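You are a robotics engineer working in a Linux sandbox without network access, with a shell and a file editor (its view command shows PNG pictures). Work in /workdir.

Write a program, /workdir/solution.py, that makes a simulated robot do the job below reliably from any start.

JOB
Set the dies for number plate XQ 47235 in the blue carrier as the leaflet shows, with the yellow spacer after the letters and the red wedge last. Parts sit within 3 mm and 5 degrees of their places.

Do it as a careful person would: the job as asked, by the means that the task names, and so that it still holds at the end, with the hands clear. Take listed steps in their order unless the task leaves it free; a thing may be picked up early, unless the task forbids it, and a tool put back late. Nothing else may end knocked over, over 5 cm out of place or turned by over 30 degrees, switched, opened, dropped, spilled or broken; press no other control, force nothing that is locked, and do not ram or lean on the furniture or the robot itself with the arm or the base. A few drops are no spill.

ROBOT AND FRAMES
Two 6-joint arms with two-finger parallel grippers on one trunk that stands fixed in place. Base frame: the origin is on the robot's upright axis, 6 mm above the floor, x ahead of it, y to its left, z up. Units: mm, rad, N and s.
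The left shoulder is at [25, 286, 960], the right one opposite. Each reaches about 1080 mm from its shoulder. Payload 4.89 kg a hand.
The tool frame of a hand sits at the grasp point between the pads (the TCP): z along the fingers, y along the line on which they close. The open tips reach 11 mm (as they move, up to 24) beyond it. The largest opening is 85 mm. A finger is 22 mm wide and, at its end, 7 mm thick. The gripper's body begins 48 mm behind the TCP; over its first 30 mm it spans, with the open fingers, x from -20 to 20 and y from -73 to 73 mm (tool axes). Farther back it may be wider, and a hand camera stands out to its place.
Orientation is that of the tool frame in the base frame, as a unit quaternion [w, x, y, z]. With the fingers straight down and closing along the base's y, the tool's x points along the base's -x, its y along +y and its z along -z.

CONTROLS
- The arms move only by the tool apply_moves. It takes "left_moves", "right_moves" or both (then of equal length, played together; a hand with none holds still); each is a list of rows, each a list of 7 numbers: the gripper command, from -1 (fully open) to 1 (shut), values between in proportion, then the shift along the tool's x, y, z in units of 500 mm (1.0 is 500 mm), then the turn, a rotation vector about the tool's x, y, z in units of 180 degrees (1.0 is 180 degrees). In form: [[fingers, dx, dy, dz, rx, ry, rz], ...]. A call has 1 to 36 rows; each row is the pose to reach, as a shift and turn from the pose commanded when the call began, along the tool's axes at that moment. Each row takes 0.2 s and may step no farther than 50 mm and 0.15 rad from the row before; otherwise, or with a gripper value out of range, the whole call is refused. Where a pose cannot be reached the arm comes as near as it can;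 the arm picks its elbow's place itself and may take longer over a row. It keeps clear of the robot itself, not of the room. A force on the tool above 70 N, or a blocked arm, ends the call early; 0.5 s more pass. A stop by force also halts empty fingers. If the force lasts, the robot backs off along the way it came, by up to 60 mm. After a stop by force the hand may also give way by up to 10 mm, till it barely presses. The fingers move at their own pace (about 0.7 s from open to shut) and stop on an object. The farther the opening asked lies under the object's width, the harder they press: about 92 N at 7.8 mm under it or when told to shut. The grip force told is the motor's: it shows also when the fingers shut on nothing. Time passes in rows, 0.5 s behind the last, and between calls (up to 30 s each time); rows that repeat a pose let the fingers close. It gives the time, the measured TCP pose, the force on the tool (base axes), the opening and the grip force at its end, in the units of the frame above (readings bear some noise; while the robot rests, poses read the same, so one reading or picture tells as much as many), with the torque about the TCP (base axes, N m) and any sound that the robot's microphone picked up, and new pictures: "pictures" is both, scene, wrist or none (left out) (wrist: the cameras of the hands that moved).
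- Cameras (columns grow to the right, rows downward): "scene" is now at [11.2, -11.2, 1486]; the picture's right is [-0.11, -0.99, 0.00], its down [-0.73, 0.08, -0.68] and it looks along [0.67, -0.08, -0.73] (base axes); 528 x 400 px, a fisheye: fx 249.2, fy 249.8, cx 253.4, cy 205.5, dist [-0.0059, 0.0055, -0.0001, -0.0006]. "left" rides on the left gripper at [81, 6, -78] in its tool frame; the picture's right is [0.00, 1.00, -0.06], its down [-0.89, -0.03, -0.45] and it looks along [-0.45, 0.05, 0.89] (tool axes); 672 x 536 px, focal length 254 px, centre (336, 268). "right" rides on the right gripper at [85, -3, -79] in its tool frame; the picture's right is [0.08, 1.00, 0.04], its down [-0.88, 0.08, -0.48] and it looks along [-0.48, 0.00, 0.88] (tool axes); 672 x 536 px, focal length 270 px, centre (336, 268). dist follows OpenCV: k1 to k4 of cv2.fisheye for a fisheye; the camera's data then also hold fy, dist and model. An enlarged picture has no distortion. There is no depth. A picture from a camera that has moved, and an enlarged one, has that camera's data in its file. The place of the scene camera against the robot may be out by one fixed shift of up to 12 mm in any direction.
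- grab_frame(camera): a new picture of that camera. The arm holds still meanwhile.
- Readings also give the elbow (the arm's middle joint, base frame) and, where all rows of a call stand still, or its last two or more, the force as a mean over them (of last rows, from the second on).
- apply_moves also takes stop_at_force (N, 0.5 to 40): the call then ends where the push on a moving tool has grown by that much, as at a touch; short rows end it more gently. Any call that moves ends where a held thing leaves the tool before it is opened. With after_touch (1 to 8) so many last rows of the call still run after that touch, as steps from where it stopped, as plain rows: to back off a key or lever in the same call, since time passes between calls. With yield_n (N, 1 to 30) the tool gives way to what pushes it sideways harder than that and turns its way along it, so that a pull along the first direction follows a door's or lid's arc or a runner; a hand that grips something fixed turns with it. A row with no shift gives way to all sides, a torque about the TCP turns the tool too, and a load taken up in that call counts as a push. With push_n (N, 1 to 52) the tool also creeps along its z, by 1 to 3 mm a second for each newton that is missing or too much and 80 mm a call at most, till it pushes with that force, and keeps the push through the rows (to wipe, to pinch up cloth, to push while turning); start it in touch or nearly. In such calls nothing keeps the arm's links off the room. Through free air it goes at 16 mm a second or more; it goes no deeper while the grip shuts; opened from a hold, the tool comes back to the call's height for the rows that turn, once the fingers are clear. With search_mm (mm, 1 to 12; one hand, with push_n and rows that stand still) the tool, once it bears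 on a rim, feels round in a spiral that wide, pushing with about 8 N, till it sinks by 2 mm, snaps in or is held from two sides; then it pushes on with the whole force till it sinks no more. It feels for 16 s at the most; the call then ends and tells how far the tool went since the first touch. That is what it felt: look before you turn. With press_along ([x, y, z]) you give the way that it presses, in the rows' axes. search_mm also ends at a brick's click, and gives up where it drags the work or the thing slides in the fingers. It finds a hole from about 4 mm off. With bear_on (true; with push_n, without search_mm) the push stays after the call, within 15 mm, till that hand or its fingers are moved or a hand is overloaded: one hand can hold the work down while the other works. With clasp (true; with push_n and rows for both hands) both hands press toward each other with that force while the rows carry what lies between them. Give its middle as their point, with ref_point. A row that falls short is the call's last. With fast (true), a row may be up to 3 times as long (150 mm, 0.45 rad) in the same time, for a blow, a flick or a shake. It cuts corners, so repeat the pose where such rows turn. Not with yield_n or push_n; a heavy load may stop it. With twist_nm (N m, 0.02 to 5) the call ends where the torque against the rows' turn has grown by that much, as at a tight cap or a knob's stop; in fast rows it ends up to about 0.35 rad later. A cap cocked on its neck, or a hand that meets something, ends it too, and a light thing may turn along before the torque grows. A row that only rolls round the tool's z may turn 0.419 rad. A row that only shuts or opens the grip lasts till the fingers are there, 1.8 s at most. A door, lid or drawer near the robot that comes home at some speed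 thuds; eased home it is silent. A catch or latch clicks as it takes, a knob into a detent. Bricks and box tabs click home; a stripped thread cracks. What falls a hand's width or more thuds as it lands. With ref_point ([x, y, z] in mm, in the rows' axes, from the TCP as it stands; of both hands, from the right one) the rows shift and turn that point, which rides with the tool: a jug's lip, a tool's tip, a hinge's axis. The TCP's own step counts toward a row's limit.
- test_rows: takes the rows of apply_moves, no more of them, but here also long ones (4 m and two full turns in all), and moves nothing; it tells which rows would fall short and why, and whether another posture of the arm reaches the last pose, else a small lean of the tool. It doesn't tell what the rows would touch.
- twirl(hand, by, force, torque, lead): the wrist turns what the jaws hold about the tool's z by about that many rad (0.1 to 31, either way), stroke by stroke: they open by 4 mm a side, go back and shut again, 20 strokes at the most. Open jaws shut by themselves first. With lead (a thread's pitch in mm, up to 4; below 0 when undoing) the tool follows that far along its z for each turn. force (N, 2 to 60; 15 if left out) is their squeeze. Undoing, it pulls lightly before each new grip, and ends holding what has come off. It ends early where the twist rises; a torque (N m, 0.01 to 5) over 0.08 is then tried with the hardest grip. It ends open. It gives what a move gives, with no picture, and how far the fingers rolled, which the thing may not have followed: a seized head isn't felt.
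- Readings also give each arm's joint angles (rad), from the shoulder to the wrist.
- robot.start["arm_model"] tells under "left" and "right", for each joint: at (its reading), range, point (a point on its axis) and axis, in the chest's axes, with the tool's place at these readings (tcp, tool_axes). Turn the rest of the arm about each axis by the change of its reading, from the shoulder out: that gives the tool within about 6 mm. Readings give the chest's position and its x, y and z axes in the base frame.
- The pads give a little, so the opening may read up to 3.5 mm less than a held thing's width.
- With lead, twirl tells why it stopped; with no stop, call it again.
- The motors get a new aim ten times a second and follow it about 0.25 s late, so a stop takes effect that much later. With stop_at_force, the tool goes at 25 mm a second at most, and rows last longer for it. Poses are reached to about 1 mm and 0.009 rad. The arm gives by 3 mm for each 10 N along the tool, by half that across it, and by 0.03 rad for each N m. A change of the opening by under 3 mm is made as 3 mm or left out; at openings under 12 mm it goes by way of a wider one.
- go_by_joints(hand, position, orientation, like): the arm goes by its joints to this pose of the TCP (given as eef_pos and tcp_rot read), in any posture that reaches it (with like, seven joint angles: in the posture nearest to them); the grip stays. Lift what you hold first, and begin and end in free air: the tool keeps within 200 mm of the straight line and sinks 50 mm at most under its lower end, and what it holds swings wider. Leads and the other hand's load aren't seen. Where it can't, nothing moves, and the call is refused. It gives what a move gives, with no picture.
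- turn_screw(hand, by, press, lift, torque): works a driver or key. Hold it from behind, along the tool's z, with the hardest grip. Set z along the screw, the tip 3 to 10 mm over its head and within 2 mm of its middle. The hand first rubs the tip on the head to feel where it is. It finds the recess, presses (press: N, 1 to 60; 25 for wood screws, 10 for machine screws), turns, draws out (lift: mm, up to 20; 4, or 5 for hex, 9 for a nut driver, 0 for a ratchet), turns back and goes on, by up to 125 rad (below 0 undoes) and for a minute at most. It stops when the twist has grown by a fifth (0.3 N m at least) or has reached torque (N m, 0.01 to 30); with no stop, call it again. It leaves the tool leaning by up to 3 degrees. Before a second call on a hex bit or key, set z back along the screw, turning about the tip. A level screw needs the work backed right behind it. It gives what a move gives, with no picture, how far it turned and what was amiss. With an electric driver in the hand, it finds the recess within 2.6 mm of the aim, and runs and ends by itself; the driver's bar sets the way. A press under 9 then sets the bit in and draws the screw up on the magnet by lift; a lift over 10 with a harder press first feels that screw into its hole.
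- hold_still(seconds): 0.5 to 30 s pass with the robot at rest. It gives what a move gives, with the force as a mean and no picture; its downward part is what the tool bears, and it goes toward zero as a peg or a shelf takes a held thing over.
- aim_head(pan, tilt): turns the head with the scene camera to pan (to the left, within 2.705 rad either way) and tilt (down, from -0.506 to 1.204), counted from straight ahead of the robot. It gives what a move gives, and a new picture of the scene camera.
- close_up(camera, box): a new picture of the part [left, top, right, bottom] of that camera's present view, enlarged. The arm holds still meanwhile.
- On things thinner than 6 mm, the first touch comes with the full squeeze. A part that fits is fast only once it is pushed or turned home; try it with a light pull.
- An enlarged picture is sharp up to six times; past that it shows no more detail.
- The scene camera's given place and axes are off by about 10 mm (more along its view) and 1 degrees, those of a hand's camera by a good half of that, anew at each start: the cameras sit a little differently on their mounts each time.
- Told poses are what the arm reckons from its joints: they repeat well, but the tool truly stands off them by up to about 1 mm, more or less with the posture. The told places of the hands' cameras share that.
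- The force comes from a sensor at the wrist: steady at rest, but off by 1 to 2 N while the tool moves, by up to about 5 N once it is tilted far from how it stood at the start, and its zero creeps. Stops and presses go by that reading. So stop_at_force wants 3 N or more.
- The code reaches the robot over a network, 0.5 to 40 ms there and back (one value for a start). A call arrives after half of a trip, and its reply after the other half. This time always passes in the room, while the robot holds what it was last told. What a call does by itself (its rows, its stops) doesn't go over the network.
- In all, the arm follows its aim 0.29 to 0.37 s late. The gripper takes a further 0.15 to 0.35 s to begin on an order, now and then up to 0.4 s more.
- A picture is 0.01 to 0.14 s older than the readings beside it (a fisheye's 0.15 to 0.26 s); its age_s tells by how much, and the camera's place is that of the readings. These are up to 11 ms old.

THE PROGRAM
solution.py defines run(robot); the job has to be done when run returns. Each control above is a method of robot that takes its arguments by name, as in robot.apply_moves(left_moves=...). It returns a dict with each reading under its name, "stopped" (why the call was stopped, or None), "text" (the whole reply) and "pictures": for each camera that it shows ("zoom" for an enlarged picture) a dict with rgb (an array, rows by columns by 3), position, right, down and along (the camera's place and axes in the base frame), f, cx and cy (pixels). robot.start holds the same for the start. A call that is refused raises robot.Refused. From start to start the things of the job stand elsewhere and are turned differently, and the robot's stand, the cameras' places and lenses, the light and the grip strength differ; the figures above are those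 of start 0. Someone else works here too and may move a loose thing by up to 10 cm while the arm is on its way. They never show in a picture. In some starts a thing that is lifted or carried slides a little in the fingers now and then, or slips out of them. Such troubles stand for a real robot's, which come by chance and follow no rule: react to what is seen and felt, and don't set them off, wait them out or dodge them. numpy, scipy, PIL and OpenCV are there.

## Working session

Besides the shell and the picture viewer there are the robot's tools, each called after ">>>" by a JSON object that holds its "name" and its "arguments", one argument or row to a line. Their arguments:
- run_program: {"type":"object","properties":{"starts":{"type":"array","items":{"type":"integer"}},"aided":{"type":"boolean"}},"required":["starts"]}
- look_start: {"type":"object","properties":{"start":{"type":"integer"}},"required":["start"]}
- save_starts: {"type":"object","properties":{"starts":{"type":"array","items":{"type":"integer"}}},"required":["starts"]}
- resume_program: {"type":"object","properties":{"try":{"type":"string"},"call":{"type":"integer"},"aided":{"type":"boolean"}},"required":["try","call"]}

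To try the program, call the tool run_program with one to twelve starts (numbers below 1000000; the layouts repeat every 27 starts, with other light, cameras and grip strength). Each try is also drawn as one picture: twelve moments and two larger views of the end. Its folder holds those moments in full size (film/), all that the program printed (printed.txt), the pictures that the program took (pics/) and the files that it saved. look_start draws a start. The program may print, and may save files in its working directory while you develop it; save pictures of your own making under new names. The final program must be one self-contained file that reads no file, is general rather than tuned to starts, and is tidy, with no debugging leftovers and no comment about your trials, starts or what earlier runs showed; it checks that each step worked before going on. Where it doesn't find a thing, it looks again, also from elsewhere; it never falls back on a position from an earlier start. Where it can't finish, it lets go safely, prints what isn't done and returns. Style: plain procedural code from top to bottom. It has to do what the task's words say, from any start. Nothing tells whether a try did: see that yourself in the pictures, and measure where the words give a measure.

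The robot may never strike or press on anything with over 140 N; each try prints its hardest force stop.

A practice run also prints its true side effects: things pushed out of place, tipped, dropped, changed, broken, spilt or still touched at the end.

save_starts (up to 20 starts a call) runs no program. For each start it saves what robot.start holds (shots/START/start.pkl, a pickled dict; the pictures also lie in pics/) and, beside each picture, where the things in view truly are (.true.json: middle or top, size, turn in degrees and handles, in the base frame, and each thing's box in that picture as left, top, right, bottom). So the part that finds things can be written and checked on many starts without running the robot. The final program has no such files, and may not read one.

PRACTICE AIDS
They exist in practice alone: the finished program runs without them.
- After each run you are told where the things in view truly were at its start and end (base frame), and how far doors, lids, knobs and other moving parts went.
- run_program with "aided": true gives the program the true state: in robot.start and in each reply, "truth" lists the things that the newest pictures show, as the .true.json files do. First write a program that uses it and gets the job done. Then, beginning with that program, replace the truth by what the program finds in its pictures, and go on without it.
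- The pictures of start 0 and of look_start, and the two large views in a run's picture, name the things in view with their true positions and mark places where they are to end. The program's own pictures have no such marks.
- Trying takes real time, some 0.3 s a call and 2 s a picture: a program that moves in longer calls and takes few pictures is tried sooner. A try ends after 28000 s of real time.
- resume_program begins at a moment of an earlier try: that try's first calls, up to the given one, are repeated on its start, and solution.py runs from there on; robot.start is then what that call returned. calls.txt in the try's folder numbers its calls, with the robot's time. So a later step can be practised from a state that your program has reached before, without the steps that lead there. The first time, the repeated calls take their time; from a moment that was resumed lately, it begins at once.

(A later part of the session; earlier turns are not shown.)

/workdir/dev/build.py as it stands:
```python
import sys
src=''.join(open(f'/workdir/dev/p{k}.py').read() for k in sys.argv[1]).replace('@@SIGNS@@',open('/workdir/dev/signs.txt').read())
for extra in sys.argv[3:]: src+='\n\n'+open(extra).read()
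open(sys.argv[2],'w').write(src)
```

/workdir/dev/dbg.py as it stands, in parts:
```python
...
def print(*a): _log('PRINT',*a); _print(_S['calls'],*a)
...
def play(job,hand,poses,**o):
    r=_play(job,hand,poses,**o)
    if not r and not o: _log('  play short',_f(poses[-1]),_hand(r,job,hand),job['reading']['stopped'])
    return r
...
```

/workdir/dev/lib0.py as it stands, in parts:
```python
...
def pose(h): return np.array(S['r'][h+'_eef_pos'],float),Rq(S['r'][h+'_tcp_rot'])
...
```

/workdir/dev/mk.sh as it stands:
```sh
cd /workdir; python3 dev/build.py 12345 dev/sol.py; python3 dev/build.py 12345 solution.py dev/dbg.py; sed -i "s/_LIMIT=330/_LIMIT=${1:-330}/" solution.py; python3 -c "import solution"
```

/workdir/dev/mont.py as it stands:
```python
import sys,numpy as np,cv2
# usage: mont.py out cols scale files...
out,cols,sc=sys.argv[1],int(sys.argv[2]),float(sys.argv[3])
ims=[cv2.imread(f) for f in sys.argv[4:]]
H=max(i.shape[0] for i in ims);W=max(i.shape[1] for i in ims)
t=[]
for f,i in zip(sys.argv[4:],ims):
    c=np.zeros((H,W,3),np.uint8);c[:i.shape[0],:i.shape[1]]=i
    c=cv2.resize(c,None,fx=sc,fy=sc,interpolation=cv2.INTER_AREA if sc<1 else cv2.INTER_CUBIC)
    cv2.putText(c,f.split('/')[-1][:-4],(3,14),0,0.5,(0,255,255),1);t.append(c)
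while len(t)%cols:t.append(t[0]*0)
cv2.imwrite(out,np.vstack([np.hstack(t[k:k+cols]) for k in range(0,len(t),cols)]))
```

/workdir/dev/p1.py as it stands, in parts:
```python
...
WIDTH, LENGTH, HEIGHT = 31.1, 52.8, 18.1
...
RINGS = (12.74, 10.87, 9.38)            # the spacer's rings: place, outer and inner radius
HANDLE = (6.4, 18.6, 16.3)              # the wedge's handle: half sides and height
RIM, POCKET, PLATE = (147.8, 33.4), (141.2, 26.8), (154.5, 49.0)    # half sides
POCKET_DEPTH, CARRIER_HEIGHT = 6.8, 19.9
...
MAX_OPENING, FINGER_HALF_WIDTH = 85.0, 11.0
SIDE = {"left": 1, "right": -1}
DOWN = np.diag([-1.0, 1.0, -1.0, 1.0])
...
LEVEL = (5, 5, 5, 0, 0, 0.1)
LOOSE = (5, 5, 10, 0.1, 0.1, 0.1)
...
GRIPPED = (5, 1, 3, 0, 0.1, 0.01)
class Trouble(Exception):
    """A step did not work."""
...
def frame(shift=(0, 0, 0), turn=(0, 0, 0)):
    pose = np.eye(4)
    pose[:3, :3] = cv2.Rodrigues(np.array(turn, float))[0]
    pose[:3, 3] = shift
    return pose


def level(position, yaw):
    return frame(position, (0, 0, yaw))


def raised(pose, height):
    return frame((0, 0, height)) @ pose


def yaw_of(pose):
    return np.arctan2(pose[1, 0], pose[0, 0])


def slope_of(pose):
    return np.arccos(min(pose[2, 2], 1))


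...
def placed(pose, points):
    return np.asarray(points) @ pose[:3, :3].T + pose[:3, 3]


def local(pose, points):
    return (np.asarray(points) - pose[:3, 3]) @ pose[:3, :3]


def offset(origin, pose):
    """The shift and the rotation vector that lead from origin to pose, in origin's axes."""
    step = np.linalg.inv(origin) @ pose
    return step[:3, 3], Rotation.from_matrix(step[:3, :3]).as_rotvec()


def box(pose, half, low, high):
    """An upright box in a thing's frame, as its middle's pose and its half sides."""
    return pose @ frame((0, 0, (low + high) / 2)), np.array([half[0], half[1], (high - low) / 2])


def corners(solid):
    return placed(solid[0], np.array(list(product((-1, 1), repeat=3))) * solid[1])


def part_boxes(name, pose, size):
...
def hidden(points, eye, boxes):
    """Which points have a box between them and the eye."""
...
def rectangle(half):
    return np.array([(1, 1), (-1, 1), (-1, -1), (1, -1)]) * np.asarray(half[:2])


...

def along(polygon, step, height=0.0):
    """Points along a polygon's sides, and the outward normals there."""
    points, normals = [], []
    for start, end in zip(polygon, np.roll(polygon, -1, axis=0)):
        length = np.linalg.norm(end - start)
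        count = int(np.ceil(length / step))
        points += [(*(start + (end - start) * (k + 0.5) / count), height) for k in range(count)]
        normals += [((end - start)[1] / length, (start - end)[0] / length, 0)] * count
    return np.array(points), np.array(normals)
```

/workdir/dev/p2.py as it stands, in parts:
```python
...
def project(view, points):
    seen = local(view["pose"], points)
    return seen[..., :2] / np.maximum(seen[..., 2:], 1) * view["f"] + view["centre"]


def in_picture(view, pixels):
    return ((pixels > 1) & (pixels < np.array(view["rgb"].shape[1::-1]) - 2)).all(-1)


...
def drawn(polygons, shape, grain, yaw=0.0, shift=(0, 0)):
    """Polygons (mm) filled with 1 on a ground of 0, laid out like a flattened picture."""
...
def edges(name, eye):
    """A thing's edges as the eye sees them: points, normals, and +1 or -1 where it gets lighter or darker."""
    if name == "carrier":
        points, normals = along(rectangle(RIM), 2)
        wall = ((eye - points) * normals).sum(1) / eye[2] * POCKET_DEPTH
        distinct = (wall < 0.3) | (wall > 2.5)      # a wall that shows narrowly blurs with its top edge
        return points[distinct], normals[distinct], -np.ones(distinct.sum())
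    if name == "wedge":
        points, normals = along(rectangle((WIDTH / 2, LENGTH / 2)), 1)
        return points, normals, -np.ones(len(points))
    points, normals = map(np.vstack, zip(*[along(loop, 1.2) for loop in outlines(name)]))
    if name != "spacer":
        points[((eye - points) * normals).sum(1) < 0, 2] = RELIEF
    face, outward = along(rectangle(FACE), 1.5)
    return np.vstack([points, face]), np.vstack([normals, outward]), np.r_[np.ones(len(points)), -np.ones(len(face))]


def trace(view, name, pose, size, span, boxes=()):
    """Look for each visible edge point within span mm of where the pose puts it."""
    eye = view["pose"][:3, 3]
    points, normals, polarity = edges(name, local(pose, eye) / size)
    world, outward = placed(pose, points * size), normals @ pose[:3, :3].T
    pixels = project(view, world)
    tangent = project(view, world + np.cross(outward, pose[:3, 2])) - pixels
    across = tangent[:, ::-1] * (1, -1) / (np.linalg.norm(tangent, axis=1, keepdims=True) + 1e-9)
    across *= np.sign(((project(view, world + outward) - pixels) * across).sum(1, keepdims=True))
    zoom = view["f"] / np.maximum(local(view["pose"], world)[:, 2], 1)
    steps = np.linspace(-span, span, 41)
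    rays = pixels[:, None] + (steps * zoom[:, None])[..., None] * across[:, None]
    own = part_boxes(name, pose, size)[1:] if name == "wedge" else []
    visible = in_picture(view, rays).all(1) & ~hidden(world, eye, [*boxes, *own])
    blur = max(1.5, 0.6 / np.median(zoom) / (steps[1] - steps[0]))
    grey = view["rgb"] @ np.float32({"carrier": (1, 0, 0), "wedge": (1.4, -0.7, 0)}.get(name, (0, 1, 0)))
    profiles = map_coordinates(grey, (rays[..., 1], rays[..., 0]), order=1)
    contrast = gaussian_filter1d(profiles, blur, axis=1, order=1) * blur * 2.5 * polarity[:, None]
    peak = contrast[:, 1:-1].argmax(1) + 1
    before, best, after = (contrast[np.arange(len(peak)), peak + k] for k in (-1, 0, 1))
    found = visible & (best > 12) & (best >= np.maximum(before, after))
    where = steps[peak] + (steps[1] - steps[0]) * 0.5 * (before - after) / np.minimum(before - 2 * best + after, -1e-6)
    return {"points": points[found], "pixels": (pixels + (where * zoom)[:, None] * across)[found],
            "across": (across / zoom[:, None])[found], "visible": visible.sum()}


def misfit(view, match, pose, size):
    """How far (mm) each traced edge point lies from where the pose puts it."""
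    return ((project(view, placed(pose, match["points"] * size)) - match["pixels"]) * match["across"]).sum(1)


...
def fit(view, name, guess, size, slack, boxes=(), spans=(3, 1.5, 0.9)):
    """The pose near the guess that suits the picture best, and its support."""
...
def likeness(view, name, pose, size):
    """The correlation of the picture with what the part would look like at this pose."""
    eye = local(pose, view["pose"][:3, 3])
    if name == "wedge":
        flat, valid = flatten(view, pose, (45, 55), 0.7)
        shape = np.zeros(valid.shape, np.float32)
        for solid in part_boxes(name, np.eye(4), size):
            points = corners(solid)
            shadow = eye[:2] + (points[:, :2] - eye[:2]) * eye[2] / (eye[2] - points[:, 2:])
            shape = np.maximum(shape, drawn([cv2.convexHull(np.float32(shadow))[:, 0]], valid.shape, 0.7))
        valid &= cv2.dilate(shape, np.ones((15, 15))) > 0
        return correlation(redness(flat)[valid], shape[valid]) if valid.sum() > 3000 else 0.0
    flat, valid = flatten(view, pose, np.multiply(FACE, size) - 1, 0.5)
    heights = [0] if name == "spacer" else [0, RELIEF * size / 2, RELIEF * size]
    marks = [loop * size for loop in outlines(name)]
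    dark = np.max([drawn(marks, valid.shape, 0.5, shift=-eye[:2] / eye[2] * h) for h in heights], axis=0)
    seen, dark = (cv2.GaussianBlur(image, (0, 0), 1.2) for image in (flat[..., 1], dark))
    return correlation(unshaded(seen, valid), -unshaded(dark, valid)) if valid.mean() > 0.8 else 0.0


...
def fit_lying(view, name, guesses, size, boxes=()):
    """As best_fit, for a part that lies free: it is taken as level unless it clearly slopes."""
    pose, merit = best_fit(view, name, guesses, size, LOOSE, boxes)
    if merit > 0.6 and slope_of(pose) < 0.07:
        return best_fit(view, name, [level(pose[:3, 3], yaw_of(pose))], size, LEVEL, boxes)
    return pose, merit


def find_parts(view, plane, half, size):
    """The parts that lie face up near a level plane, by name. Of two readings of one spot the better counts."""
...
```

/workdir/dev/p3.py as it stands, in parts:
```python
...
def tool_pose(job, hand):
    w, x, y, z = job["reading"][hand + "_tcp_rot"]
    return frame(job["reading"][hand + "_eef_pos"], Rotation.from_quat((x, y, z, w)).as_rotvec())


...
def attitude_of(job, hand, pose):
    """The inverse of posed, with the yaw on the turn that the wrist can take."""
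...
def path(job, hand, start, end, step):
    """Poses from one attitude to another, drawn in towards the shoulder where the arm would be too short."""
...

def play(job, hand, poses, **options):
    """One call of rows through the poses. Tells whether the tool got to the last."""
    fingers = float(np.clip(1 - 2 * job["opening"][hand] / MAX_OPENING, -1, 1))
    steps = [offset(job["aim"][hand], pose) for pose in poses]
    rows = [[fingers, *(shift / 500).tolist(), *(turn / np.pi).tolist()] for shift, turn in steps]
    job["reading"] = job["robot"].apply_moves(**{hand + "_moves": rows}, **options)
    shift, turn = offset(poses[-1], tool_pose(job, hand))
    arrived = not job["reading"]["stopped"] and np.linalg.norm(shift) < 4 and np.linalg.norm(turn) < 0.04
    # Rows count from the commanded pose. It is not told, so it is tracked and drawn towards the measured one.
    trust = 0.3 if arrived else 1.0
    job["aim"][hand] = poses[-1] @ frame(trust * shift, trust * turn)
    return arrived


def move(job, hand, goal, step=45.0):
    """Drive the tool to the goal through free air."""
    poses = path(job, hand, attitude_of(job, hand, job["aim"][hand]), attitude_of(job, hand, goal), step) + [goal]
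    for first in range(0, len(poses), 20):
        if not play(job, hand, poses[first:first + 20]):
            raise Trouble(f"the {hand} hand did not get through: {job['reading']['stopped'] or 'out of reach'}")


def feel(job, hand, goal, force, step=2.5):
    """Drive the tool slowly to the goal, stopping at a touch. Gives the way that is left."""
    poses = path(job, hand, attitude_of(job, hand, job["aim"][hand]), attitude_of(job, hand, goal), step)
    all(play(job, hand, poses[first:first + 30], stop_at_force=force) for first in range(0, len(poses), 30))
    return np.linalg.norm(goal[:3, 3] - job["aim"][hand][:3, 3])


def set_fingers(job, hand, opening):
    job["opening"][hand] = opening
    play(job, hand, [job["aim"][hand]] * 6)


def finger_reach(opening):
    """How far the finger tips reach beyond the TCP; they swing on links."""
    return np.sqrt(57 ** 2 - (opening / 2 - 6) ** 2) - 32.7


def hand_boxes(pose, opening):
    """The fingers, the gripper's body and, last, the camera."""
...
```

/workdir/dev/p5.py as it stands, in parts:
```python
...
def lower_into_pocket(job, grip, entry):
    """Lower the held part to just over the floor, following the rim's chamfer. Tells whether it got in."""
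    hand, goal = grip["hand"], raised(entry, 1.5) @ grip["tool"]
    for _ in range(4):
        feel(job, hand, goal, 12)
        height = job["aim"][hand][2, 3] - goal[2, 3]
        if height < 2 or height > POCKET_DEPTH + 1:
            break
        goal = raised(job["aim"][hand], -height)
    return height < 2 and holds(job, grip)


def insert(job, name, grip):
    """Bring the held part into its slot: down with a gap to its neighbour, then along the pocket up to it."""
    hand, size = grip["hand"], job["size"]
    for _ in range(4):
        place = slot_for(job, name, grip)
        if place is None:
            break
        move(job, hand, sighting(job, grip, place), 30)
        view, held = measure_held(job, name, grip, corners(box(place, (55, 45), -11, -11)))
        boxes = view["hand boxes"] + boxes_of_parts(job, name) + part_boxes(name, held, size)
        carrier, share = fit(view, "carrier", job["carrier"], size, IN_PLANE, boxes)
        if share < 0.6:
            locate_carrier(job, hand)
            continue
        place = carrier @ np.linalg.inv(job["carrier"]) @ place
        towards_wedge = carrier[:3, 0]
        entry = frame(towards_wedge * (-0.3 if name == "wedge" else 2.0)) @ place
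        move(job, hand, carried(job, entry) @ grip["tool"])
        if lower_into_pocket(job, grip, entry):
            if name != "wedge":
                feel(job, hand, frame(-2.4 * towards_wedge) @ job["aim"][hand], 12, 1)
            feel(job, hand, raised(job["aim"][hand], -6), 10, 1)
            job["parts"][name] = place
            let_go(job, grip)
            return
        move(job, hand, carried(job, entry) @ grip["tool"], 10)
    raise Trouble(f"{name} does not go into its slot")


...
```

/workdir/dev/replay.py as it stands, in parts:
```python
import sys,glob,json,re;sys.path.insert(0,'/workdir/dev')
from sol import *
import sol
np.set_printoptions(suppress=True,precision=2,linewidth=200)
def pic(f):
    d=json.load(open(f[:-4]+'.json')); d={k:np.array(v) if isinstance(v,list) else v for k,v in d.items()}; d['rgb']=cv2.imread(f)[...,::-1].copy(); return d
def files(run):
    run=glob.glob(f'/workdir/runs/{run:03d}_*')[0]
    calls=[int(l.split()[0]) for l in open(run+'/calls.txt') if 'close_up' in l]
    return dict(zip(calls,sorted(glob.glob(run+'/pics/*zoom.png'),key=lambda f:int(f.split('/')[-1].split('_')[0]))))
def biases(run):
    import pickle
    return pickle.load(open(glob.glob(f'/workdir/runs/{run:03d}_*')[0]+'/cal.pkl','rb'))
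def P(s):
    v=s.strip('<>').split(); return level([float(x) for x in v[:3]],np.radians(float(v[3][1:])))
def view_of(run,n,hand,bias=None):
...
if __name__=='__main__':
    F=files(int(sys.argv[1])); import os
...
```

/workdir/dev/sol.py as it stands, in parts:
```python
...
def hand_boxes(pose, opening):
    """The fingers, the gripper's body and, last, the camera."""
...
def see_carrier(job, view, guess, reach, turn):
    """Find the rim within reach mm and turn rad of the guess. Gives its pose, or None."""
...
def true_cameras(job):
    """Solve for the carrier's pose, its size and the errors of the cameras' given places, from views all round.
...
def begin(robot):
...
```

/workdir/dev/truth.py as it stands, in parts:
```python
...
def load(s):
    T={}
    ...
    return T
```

View /tmp/m.png

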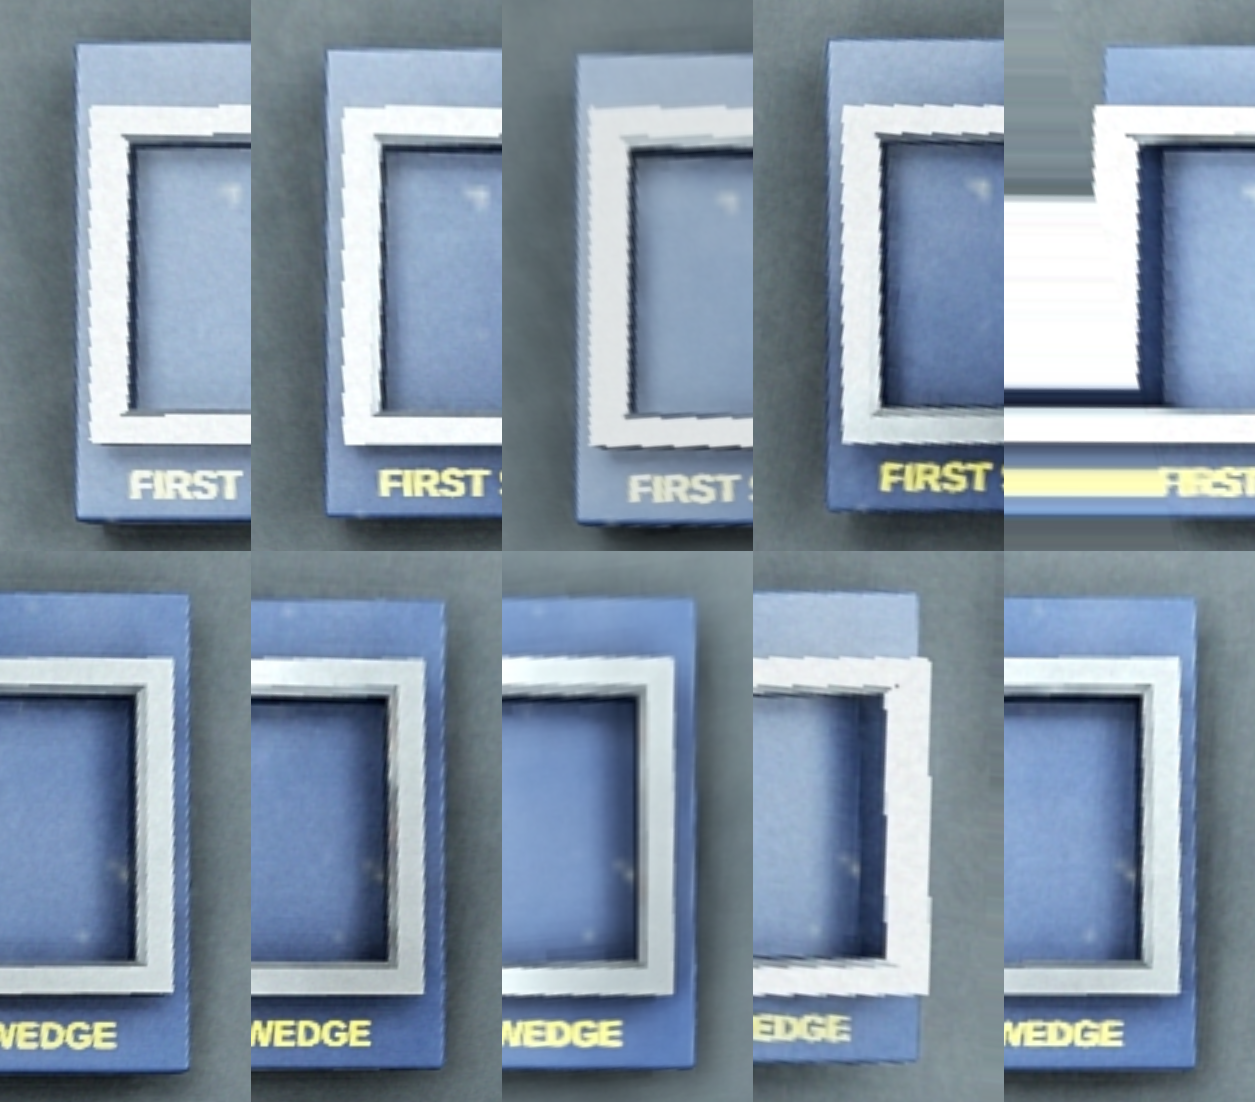

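```bash
cd /workdir && cat > dev/t4.py <<'E'
# replay the camera calibration of a run
from replay import *
import pickle
def job_of(run,start=0):
    class R: start=pickle.load(open(f'/workdir/shots/0/start.pkl','rb'))
    job=begin(R); B=biases(run); job['mount']=B['mount']; return job,B
def full_view(run,n,hand,job,width=85):
    v=view_of(run,n,hand,job['bias'][hand]); tool=v['told']@np.linalg.inv(job['mount'][hand]); v['tool']=tool
    v['hand boxes']=hand_boxes(tool,width)[:-1]; return v
def recal(run,first=1):
    job,B=job_of(run); F=sorted(files(run)); it=iter(F[first:first+12]); vs=[]
    def la(job,hand,*a,**k):
        vs.append(full_view(run,next(it),hand,job)); return vs[-1]
    sol.look_at=la
    v=full_view(run,F[first-1],'left',job); p=see_carrier(job,v,job['carrier'],(220,110),0.6); job['carrier']=level(p[:3,3],yaw_of(p))
    ok=sol.true_cameras(job)
    return ok,job,vs
def show(ok,job,vs):
    c=job['carrier']; print(ok,c[:3,3],'%.2f'%np.degrees(yaw_of(c)),'size %.4f'%job['size'],*[f"{b[:3]} {np.degrees(b[3:])}" for b in job['bias'].values()])
    out=[]
    for v in vs:
        m=trace(v,'carrier',c,job['size'],1.2,v['hand boxes']); e=misfit(v,m,c,job['size'])
        out.append('%.2f/%+.2f/%.2f'%(len(e)/max(m['visible'],1),e.mean(),e.std()))
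    print('   ',*out)
if __name__=='__main__':
    for r in sys.argv[1:]: show(*recal(int(r)))
E
for ch in "1, 0, 0" "1.5, 0, -0.75" "1.5, 0, -1" "1.5, 0, -1.2"; do sed -i -E "s/\"carrier\": \([^)]*\), \"wedge\"/\"carrier\": ($ch), \"wedge\"/" dev/p2.py; bash dev/mk.sh; echo $ch; python3 dev/t4.py 10; done; ls runs/009_start0 runs/008_start0
```

```text
1, 0, 0
True [763.42  71.11 758.94] -83.51 size 1.0124 [0.1  2.45 4.45] [-0.72  0.51  0.42] [-1.44  4.52 -0.12] [-0.37  0.07 -0.32]
    1.00/+0.03/0.14 0.99/+0.05/0.20 0.99/+0.11/0.16 0.90/-0.03/0.21 1.00/+0.06/0.16 1.00/-0.01/0.25 1.00/+0.04/0.13 0.99/+0.05/0.14 0.99/+0.08/0.24 1.00/-0.03/0.30 1.00/+0.01/0.19 1.00/-0.04/0.15
1.5, 0, -0.75
True [763.53  69.86 759.15] -83.49 size 0.9995 [0.21 2.45 5.98] [-0.62  0.48  0.4 ] [-1.17  4.3   1.81] [-0.29  0.03 -0.37]
    1.00/-0.02/0.15 1.00/-0.01/0.18 1.00/+0.05/0.17 1.00/-0.07/0.20 1.00/-0.04/0.14 1.00/-0.10/0.18 1.00/+0.00/0.12 1.00/+0.07/0.13 1.00/-0.06/0.25 1.00/-0.12/0.15 1.00/-0.01/0.16 1.00/-0.04/0.26
1.5, 0, -1
True [763.53  69.86 759.15] -83.49 size 0.9995 [0.2  2.45 5.99] [-0.62  0.48  0.4 ] [-1.17  4.31  1.81] [-0.28  0.02 -0.37]
    1.00/-0.02/0.15 1.00/-0.01/0.18 1.00/+0.05/0.17 1.00/-0.07/0.20 1.00/-0.04/0.14 1.00/-0.10/0.18 1.00/-0.00/0.12 1.00/+0.07/0.13 1.00/-0.06/0.24 1.00/-0.11/0.14 1.00/-0.01/0.16 1.00/-0.04/0.26
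1.5, 0, -1.2
True [763.53  69.86 759.14] -83.49 size 0.9996 [0.2  2.45 6.01] [-0.62  0.49  0.4 ] [-1.16  4.31  1.81] [-0.28  0.02 -0.37]
    1.00/-0.02/0.14 1.00/-0.01/0.18 1.00/+0.04/0.17 1.00/-0.07/0.20 1.00/-0.04/0.14 1.00/-0.11/0.18 1.00/-0.00/0.13 1.00/+0.07/0.13 1.00/-0.07/0.23 1.00/-0.11/0.14 1.00/-0.01/0.16 1.00/-0.05/0.25
runs/008_start0:
calls.txt
film.png
printed.txt
solution.py

runs/009_start0:
calls.txt
film.png
printed.txt
solution.py
```

```bash
cd /workdir && sed -i -E "s/\"carrier\": \([^)]*\), \"wedge\"/\"carrier\": (1.5, 0, -1), \"wedge\"/" dev/p2.py && bash dev/mk.sh && cat > /tmp/a.py <<'E'
from t4 import *
ok,job,vs=recal(10)
pickle.dump({'size':job['size'],'carrier':job['carrier'],'mount':job['mount'],**job['bias']},open('/workdir/runs/010_start0/cal.pkl','wb'))
ims=[]
def wire(v,pose,img,k=2):
    for solid in part_boxes('wedge',pose,1.0):
        c=project(v,corners(solid))
        for i in range(8):
            for b in (1,2,4):
                if not i&b: cv2.line(img,tuple(np.int32(((c[i]+.5)*k-.5)*16)),tuple(np.int32(((c[i|b]+.5)*k-.5)*16)),(0,255,0),1,cv2.LINE_AA,4)
v=full_view(10,235,'right',job,66)
p,m=fit_lying(v,'wedge',[P('<871.4 -371.0 751.5 y48.7 s>')],job['size'],v['hand boxes']); print(p[:3,3],m)
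img=cv2.resize(np.uint8(v['rgb']),None,fx=2,fy=2); wire(v,p,img); ims.append(img[:,172:1172])
g=np.linalg.inv(P('<871.3 -370.6 762.4 y48.7 s0.1>')@level((0,0,0),np.pi)@DOWN)@p; print(g)
v=full_view(10,243,'right',job,52.8); guess=v['tool']@g; print(guess)
img=cv2.resize(np.uint8(v['rgb']),None,fx=3,fy=3); wire(v,guess,img,3); ims.append(img[-1072:,400:1400])
cv2.imwrite('/tmp/m.png',np.hstack(ims)[...,::-1])
E
PYTHONPATH=$PYTHONPATH:dev python3 /tmp/a.py
```

```text
[ 871.76 -370.68  751.33] 0.9322152
[[ 1.   -0.    0.    0.25]
 [-0.   -1.    0.    0.4 ]
 [ 0.    0.   -1.   11.07]
 [ 0.    0.    0.    1.  ]]
[[  0.11   0.99   0.   773.38]
 [ -0.99   0.11  -0.   -23.53]
 [ -0.    -0.     1.   802.19]
 [  0.     0.     0.     1.  ]]
```

View /tmp/m.png

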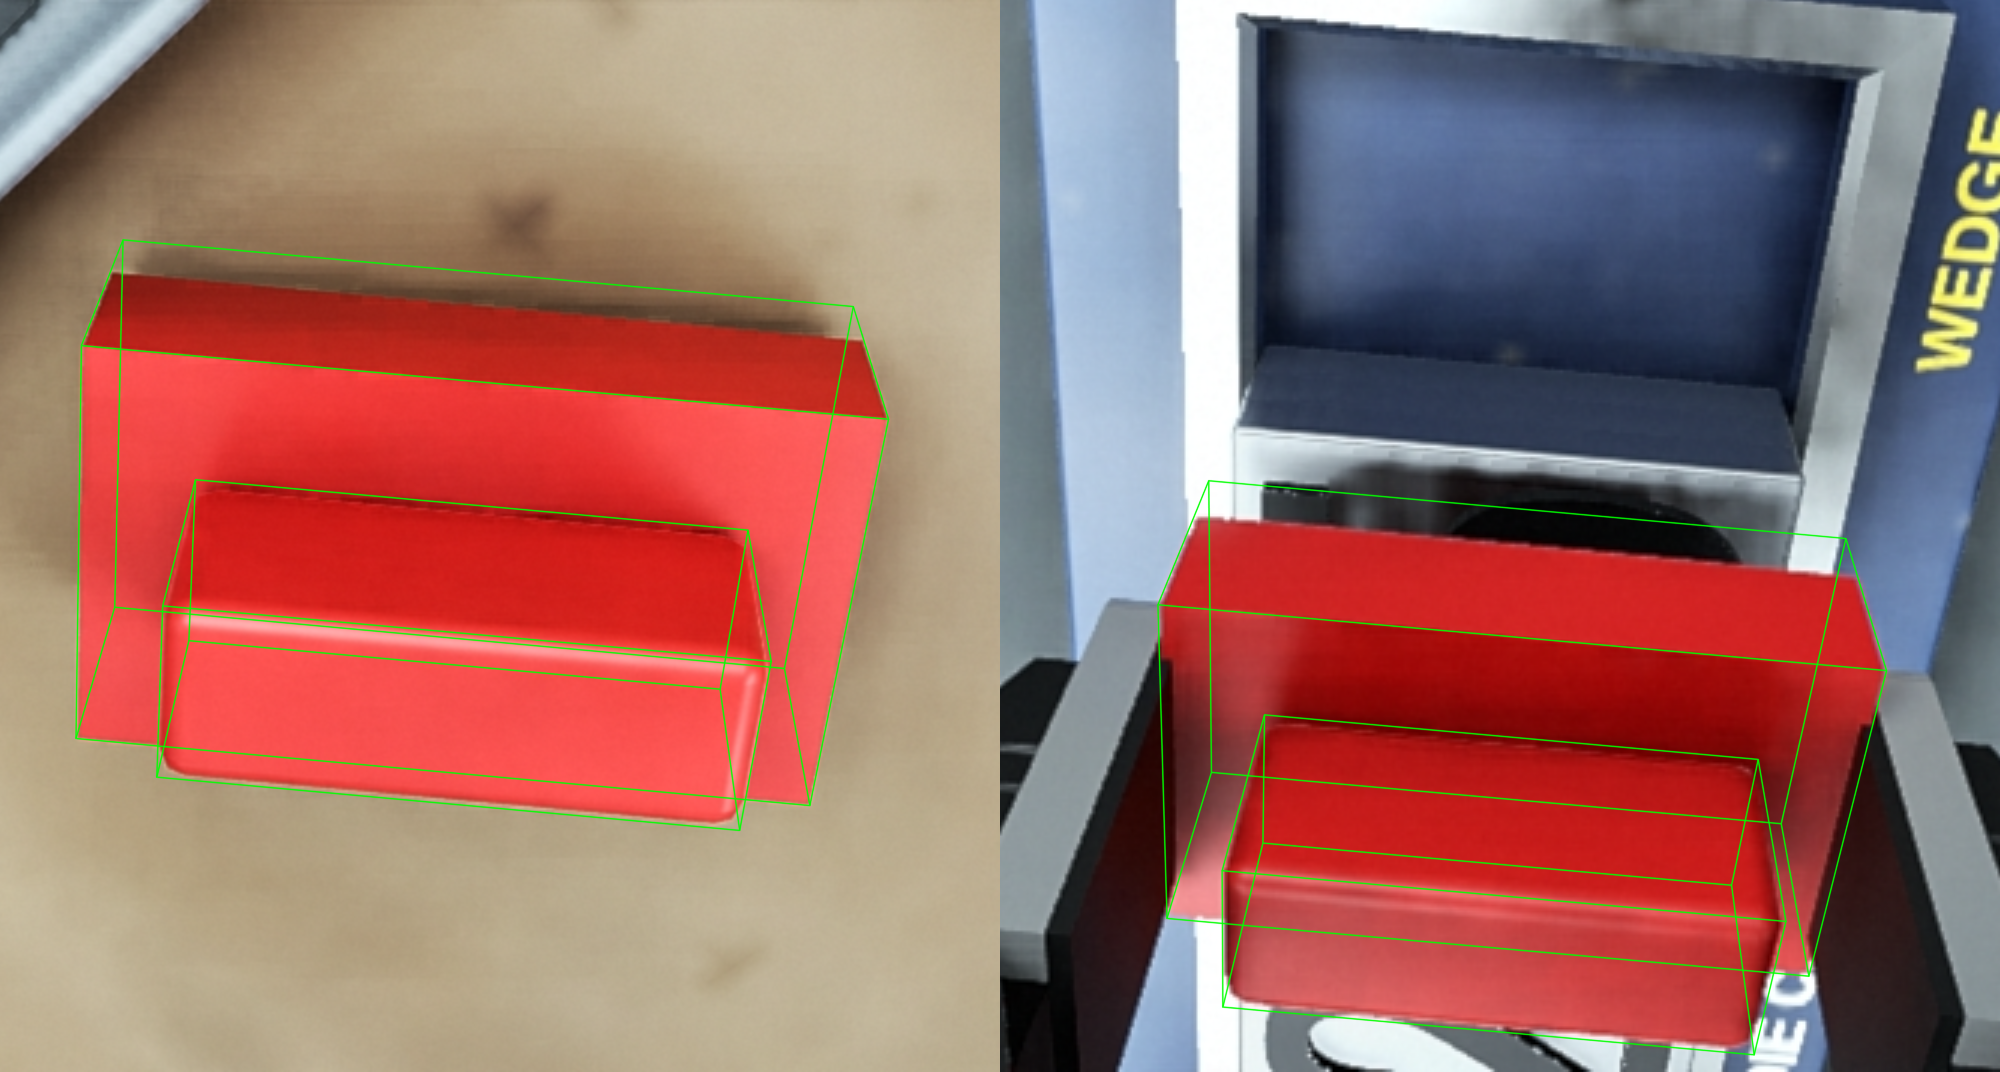

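```bash
cd /workdir && python3 - <<'E'
import re
def sub(f,a,b):
    s=open(f).read(); assert s.count(a)==1,(f,a,s.count(a)); open(f,'w').write(s.replace(a,b))
sub('dev/p1.py','''HANDLE = (6.4, 18.6, 16.3)              # the wedge's handle: half sides and height
''','''HANDLE = (6.1, 18.4, 15.9)              # the wedge's handle: half sides and height
WEDGE_WALL = 12.2                       # height of the wedge's sides over its chamfer
''')
s=open('dev/p1.py').read(); i=s.index('def along(')
open('dev/p1.py','w').write(s[:i]+'''def wedge_shadows(eye):
    """The outlines that the wedge's body and handle cast on its top's plane from the eye, with their heights."""
    shadows = []
    for half, low, high in (((WIDTH / 2, LENGTH / 2), -WEDGE_WALL, 0), (HANDLE, 0, HANDLE[2])):
        points = corners(box(np.eye(4), half, low, high))
        points[:, :2] = eye[:2] + (points[:, :2] - eye[:2]) * eye[2] / (eye[2] - points[:, 2:])
        shadows.append(points[cv2.convexHull(np.float32(points[:, :2]), returnPoints=False)[:, 0]])
    return shadows


def along(polygon, step):
    """Points along a polygon's sides, and the level outward normals there."""
    polygon = np.pad(polygon, ((0, 0), (0, 3 - polygon.shape[1])))
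    points, normals = [], []
    for start, side in zip(polygon, np.roll(polygon, -1, axis=0) - polygon):
        length = np.hypot(*side[:2])
        count = int(np.ceil(length / step))
        points += [start + side * (k + 0.5) / count for k in range(count)]
        normals += [(side[1] / length, -side[0] / length, 0)] * count
    return np.array(points), np.array(normals)


''')
sub('dev/p2.py','''        points, normals = along(rectangle((WIDTH / 2, LENGTH / 2)), 1)
        return points, normals, -np.ones(len(points))
''','''        shadows = wedge_shadows(eye)
        points, normals = map(np.vstack, zip(*[along(shadow, 1) for shadow in shadows]))
        outer = np.array([all(cv2.pointPolygonTest(np.float32(shadow[:, :2]), tuple(beside[:2]), False) < 0
                              for shadow in shadows) for beside in points + 0.5 * normals])
        points[:, :2] += (eye[:2] - points[:, :2]) * points[:, 2:] / eye[2]
        return points[outer], normals[outer], -np.ones(outer.sum())
''')
sub('dev/p2.py','''    own = part_boxes(name, pose, size)[1:] if name == "wedge" else []
    visible = in_picture(view, rays).all(1) & ~hidden(world, eye, [*boxes, *own])
''','''    visible = in_picture(view, rays).all(1) & ~hidden(world, eye, boxes)
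''')
sub('dev/p2.py','"wedge": (1.4, -0.7, 0)','"wedge": (1, -1, 0)')
sub('dev/p2.py','''        shape = np.zeros(valid.shape, np.float32)
        for solid in part_boxes(name, np.eye(4), size):
            points = corners(solid)
            shadow = eye[:2] + (points[:, :2] - eye[:2]) * eye[2] / (eye[2] - points[:, 2:])
            shape = np.maximum(shape, drawn([cv2.convexHull(np.float32(shadow))[:, 0]], valid.shape, 0.7))
''','''        shape = np.maximum(*[drawn([shadow[:, :2] * size], valid.shape, 0.7) for shadow in wedge_shadows(eye / size)])
''')
s=open('dev/p3.py').read(); i=s.index('def play('); j=s.index('def set_fingers(')
open('dev/p3.py','w').write(s[:i]+'''def play(job, hand, poses, **options):
    """One call of rows through the poses. Tells whether it ran to its end.

    Rows count from the commanded pose. The robot does not tell it, so it is kept in job["aim"].
    """
    fingers = float(np.clip(1 - 2 * job["opening"][hand] / MAX_OPENING, -1, 1))
    steps = [offset(job["aim"][hand], pose) for pose in poses]
    rows = [[fingers, *(shift / 500).tolist(), *(turn / np.pi).tolist()] for shift, turn in steps]
    job["reading"] = job["robot"].apply_moves(**{hand + "_moves": rows}, **options)
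    job["aim"][hand] = tool_pose(job, hand) if job["reading"]["stopped"] else poses[-1]
    return not job["reading"]["stopped"]


def way_to(job, hand, goal, step):
    return path(job, hand, attitude_of(job, hand, job["aim"][hand]), attitude_of(job, hand, goal), step)


def move(job, hand, goal, step=45.0):
    """Drive the tool to the goal through free air, where the measured pose can correct the kept aim."""
    for _ in range(6):
        poses = (way_to(job, hand, goal, step) + [goal])[:20]
        if not play(job, hand, poses):
            raise Trouble(f"the {hand} hand did not get through: {job['reading']['stopped']}")
        shift, turn = offset(poses[-1], tool_pose(job, hand))
        arrived = np.linalg.norm(shift) < 2 and np.linalg.norm(turn) < 0.02
        trust = 0.3 if arrived else 1.0
        job["aim"][hand] = poses[-1] @ frame(trust * shift, trust * turn)
        if arrived and poses[-1] is goal:
            return
    raise Trouble(f"the {hand} hand does not reach {np.round(goal[:3, 3])}")


def feel(job, hand, goal, force, step=2.5):
    """Drive the tool slowly to the goal, stopping at a touch. Gives the way that is left."""
    poses = way_to(job, hand, goal, step)
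    for first in range(0, len(poses), 30):
        if not play(job, hand, poses[first:first + 30], stop_at_force=force):
            break
    return np.linalg.norm(goal[:3, 3] - tool_pose(job, hand)[:3, 3])


'''+s[j:])
sub('dev/p5.py','''        height = job["aim"][hand][2, 3] - goal[2, 3]
''','''        height = tool_pose(job, hand)[2, 3] - goal[2, 3]
''')
sub('dev/p5.py','''        goal = raised(job["aim"][hand], -height)
''','''        goal = raised(tool_pose(job, hand), -height)
''')
sub('dev/p5.py','-2.4 * towards_wedge','-3.5 * towards_wedge')
sub('dev/dbg.py',"""    if not r and not o: _log""","""    e=offset(poses[-1],tool_pose(job,hand))
    if not o and (not r or np.linalg.norm(e[0])>2 or np.linalg.norm(e[1])>.02): _log""")
E
bash dev/mk.sh; cat > /tmp/a.py <<'E'
from t4 import *
job,B=job_of(10); job['bias']={h:B[h] for h in SIDE}; s=B['size']
def d(p): return f"{p[:3,3]} y{np.degrees(yaw_of(p)):.1f} s{np.degrees(slope_of(p)):.1f}"
for n,h,g in ((30,'right','<871.0 -370.4 753.0 y48.9 s0.0>'),(253,'right','<852.4 -3.8 756.2 y6.4 s0.0>'),(235,'right','<871.4 -371.0 751.5 y48.7 s>')):
    v=full_view(10,n,h,job,66)
    p,m=fit_lying(v,'wedge',[P(g)],s,v['hand boxes']); print(n,d(p),m,fit(v,'wedge',p,s,LEVEL)[1],d(fit(v,'wedge',p,s,LOOSE)[0]))
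g=np.linalg.inv(P('<871.3 -370.6 762.4 y48.7 s0.1>')@level((0,0,0),np.pi)@DOWN)@p
for n in (243,260):
  v=full_view(10,n,'right',job,52.8); guess=v['tool']@g
  for x,z,pi in ((0,0,0),(2,0,0),(0,3,0),(3,3,0),(-4,-4,0),(4,-4,0),(-4,4,0),(0,0,.1),(0,0,-.2)):
    p,sh=fit(v,'wedge',guess@frame((x,0,z),(0,pi,0)),s,GRIPPED); print(n,x,z,pi,*offset(guess,p),'%.2f %.2f'%(sh,likeness(v,'wedge',p,s)))
for n,h,name,g in ((49,'left','X','<752.2 165.6 801.7 y-83.4 s0.6>'),(67,'left','Q','<756.0 133.0 802.3 y-83.2 s0.7>'),(85,'right','spacer','<751.0 164.5 801.0 y-83.5 s0.4>'),(103,'left','4','<762.0 70.3 801.1 y-83.6 s0.7>')):
    v=full_view(10,n,h,job,52.8); p,sh=fit(v,name,P(g),s,GRIPPED); print(name,d(p),local(p,v['tool'][:3,3]),'%.2f %.2f'%(sh,likeness(v,name,p,s)))
for n,h,pl in ((30,'right','<844.0 -327.3 757.1 y-83.5 s0.0>'),(32,'right','<813.4 -59.1 757.1 y-83.5 s0.0>'),(35,'left','<782.9 209.2 757.1 y-83.5 s0.0>'),(37,'left','<752.4 477.5 757.1 y-83.5 s0.0>'),(251,'right','<851.5 -4.4 757.1 y-83.6 s0.0>')):
    v=full_view(10,n,h,job); print(n,{k:d(p) for k,p in find_parts(v,P(pl),(150,185),s).items()})
E
PYTHONPATH=$PYTHONPATH:dev python3 /tmp/a.py
```

```text
30 [ 873.48 -370.98  742.6 ] y48.2 s4.7 0.97860676 1.0 [ 873.5  -370.96  742.5 ] y48.2 s4.9
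253 [851.88  -3.83 756.26] y6.4 s0.0 0.9862385 1.0 [852.    -3.81 756.1 ] y6.4 s1.0
235 [ 871.69 -370.81  751.15] y48.8 s0.0 0.99355435 1.0 [ 871.62 -370.9   750.99] y48.8 s0.9
243 0 0 0 [-0.18  0.12 -0.4 ] [ 0.   -0.07 -0.  ] 0.76 0.87
243 2 0 0 [-0.2   0.12 -0.42] [-0.   -0.07 -0.  ] 0.77 0.87
243 0 3 0 [-0.1   0.13 -0.28] [-0.   -0.06 -0.  ] 0.75 0.87
243 3 3 0 [-0.14  0.13 -0.34] [ 0.   -0.07 -0.  ] 0.76 0.87
243 -4 -4 0 [-0.27  0.1  -0.52] [-0.   -0.08 -0.  ] 0.78 0.86
243 4 -4 0 [ 9.62 -0.11 -2.76] [ 0.    0.01 -0.  ] 0.39 0.36
243 -4 4 0 [-0.11  0.11 -0.28] [ 0.   -0.06 -0.  ] 0.73 0.87
243 0 0 0.1 [-0.17  0.11 -0.36] [-0.   -0.07 -0.  ] 0.75 0.87
243 0 0 -0.2 [-0.31  0.11 -0.59] [ 0.   -0.09 -0.  ] 0.77 0.86
260 0 0 0 [ 0.1   0.06 -0.3 ] [ 0.   -0.08 -0.  ] 0.79 0.86
260 2 0 0 [ 0.1   0.06 -0.3 ] [ 0.   -0.08 -0.  ] 0.79 0.86
260 0 3 0 [ 0.1   0.06 -0.32] [ 0.   -0.08 -0.  ] 0.80 0.86
260 3 3 0 [ 0.12  0.06 -0.28] [-0.   -0.08 -0.  ] 0.78 0.86
260 -4 -4 0 [ 0.08  0.06 -0.34] [ 0.   -0.08 -0.  ] 0.79 0.86
260 4 -4 0 [10.78 -0.13 -1.99] [ 0.   -0.01 -0.  ] 0.37 0.36
260 -4 4 0 [ 0.08  0.06 -0.34] [ 0.   -0.09 -0.  ] 0.79 0.86
260 0 0 0.1 [ 0.1   0.07 -0.3 ] [-0.   -0.08 -0.  ] 0.79 0.86
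260 0 0 -0.2 [ 0.03  0.06 -0.43] [ 0.  -0.1 -0. ] 0.80 0.86
X [752.34 166.08 801.37] y-83.2 s0.5 [ 0.77  0.09 11.61] 0.95 0.93
Q [756.13 133.44 801.9 ] y-83.1 s0.6 [ 0.51  0.02 11.15] 0.98 0.92
spacer [750.95 164.09 800.25] y-83.3 s0.3 [-0.46  0.43 11.78] 0.90 0.92
4 [762.22  70.76 800.76] y-83.5 s0.6 [ 0.24  0.05 12.37] 0.93 0.92
30 {'2': '[ 721.75 -381.96  752.39] y-67.9 s0.0', '3': '[ 899.35 -250.11  758.4 ] y111.4 s0.0', 'wedge': '[ 872.76 -371.25  745.61] y48.6 s0.0'}
32 {'8': '[ 826.71 -143.68  758.3 ] y-83.6 s0.0', 'spacer': '[ 914.16 -148.8   759.08] y157.5 s0.0', '5': '[879.92  32.59 758.46] y-114.5 s0.0', 'X': '[ 713.11 -173.18  758.7 ] y85.0 s0.0'}
35 {'K': '[695.31 282.89 757.71] y-83.5 s0.0', 'Q': '[863.4  135.89 758.82] y142.0 s0.0', '1': '[777.7  292.71 755.86] y-83.6 s4.4'}
37 {'7': '[742.8  381.95 758.38] y44.1 s0.0', '4': '[845.38 378.12 759.08] y-140.9 s0.0'}
251 {'5': '[774.35 -21.5  769.63] y-83.6 s0.0', '3': '[770.75  10.03 769.82] y-83.6 s0.0', '2': '[766.47  41.07 769.3 ] y-83.5 s0.0', '7': '[763.51  72.73 767.84] y-83.5 s0.0', '4': '[759.86 104.59 766.39] y-83.5 s0.0', '8': '[ 826.97 -143.2   758.  ] y-83.5 s0.0', 'wedge': '[851.06  -4.58 758.38] y6.4 s0.0'}
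```

```bash
cd /workdir && cat >> dev/replay.py <<'E'
def d(p): return f"{p[:3,3]} y{np.degrees(yaw_of(p)):.1f} s{np.degrees(slope_of(p)):.1f}"
def overlay(v,name,p,s,span=1.5,out=600,half=45,boxes=()):
    m=trace(v,name,p,s,span,boxes); c=project(v,p[:3,3]); r=half*v['f']/local(v['pose'],p[:3,3])[2]; k=out/2/r
    A=np.array([[k,0,out/2-k*c[0]],[0,k,out/2-k*c[1]]]); img=cv2.warpAffine(np.uint8(v['rgb']),A,(out,out))
    for q in project(v,placed(p,edges(name,local(p,v['pose'][:3,3])/s)[0]*s)): cv2.circle(img,tuple(np.int32((A@[*q,1])*16)),16,(0,255,0),-1,cv2.LINE_AA,4)
    for q in m['pixels']: cv2.circle(img,tuple(np.int32((A@[*q,1])*16)),16,(0,0,255),-1,cv2.LINE_AA,4)
    return img[...,::-1]
E
cat > /tmp/a.py <<'E'
from t4 import *
job,B=job_of(10); job['bias']={h:B[h] for h in SIDE}; s=B['size']
ims=[]
for n,g in ((30,'<871.4 -371 751.5 y48.8 s0.0>'),(235,'<871.69 -370.81 751.15 y48.8 s>')):
    v=full_view(10,n,'right',job,66); ims.append(overlay(v,'wedge',P(g),s))
p=P(g);g=np.linalg.inv(P('<871.3 -370.6 762.4 y48.7 s0.1>')@level((0,0,0),np.pi)@DOWN)@p
v=full_view(10,243,'right',job,52.8); ims.append(overlay(v,'wedge',v['tool']@g,s,half=38))
cv2.imwrite('/tmp/m.png',np.hstack(ims))
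E
PYTHONPATH=$PYTHONPATH:dev python3 /tmp/a.py
```

```text
(no output)
```

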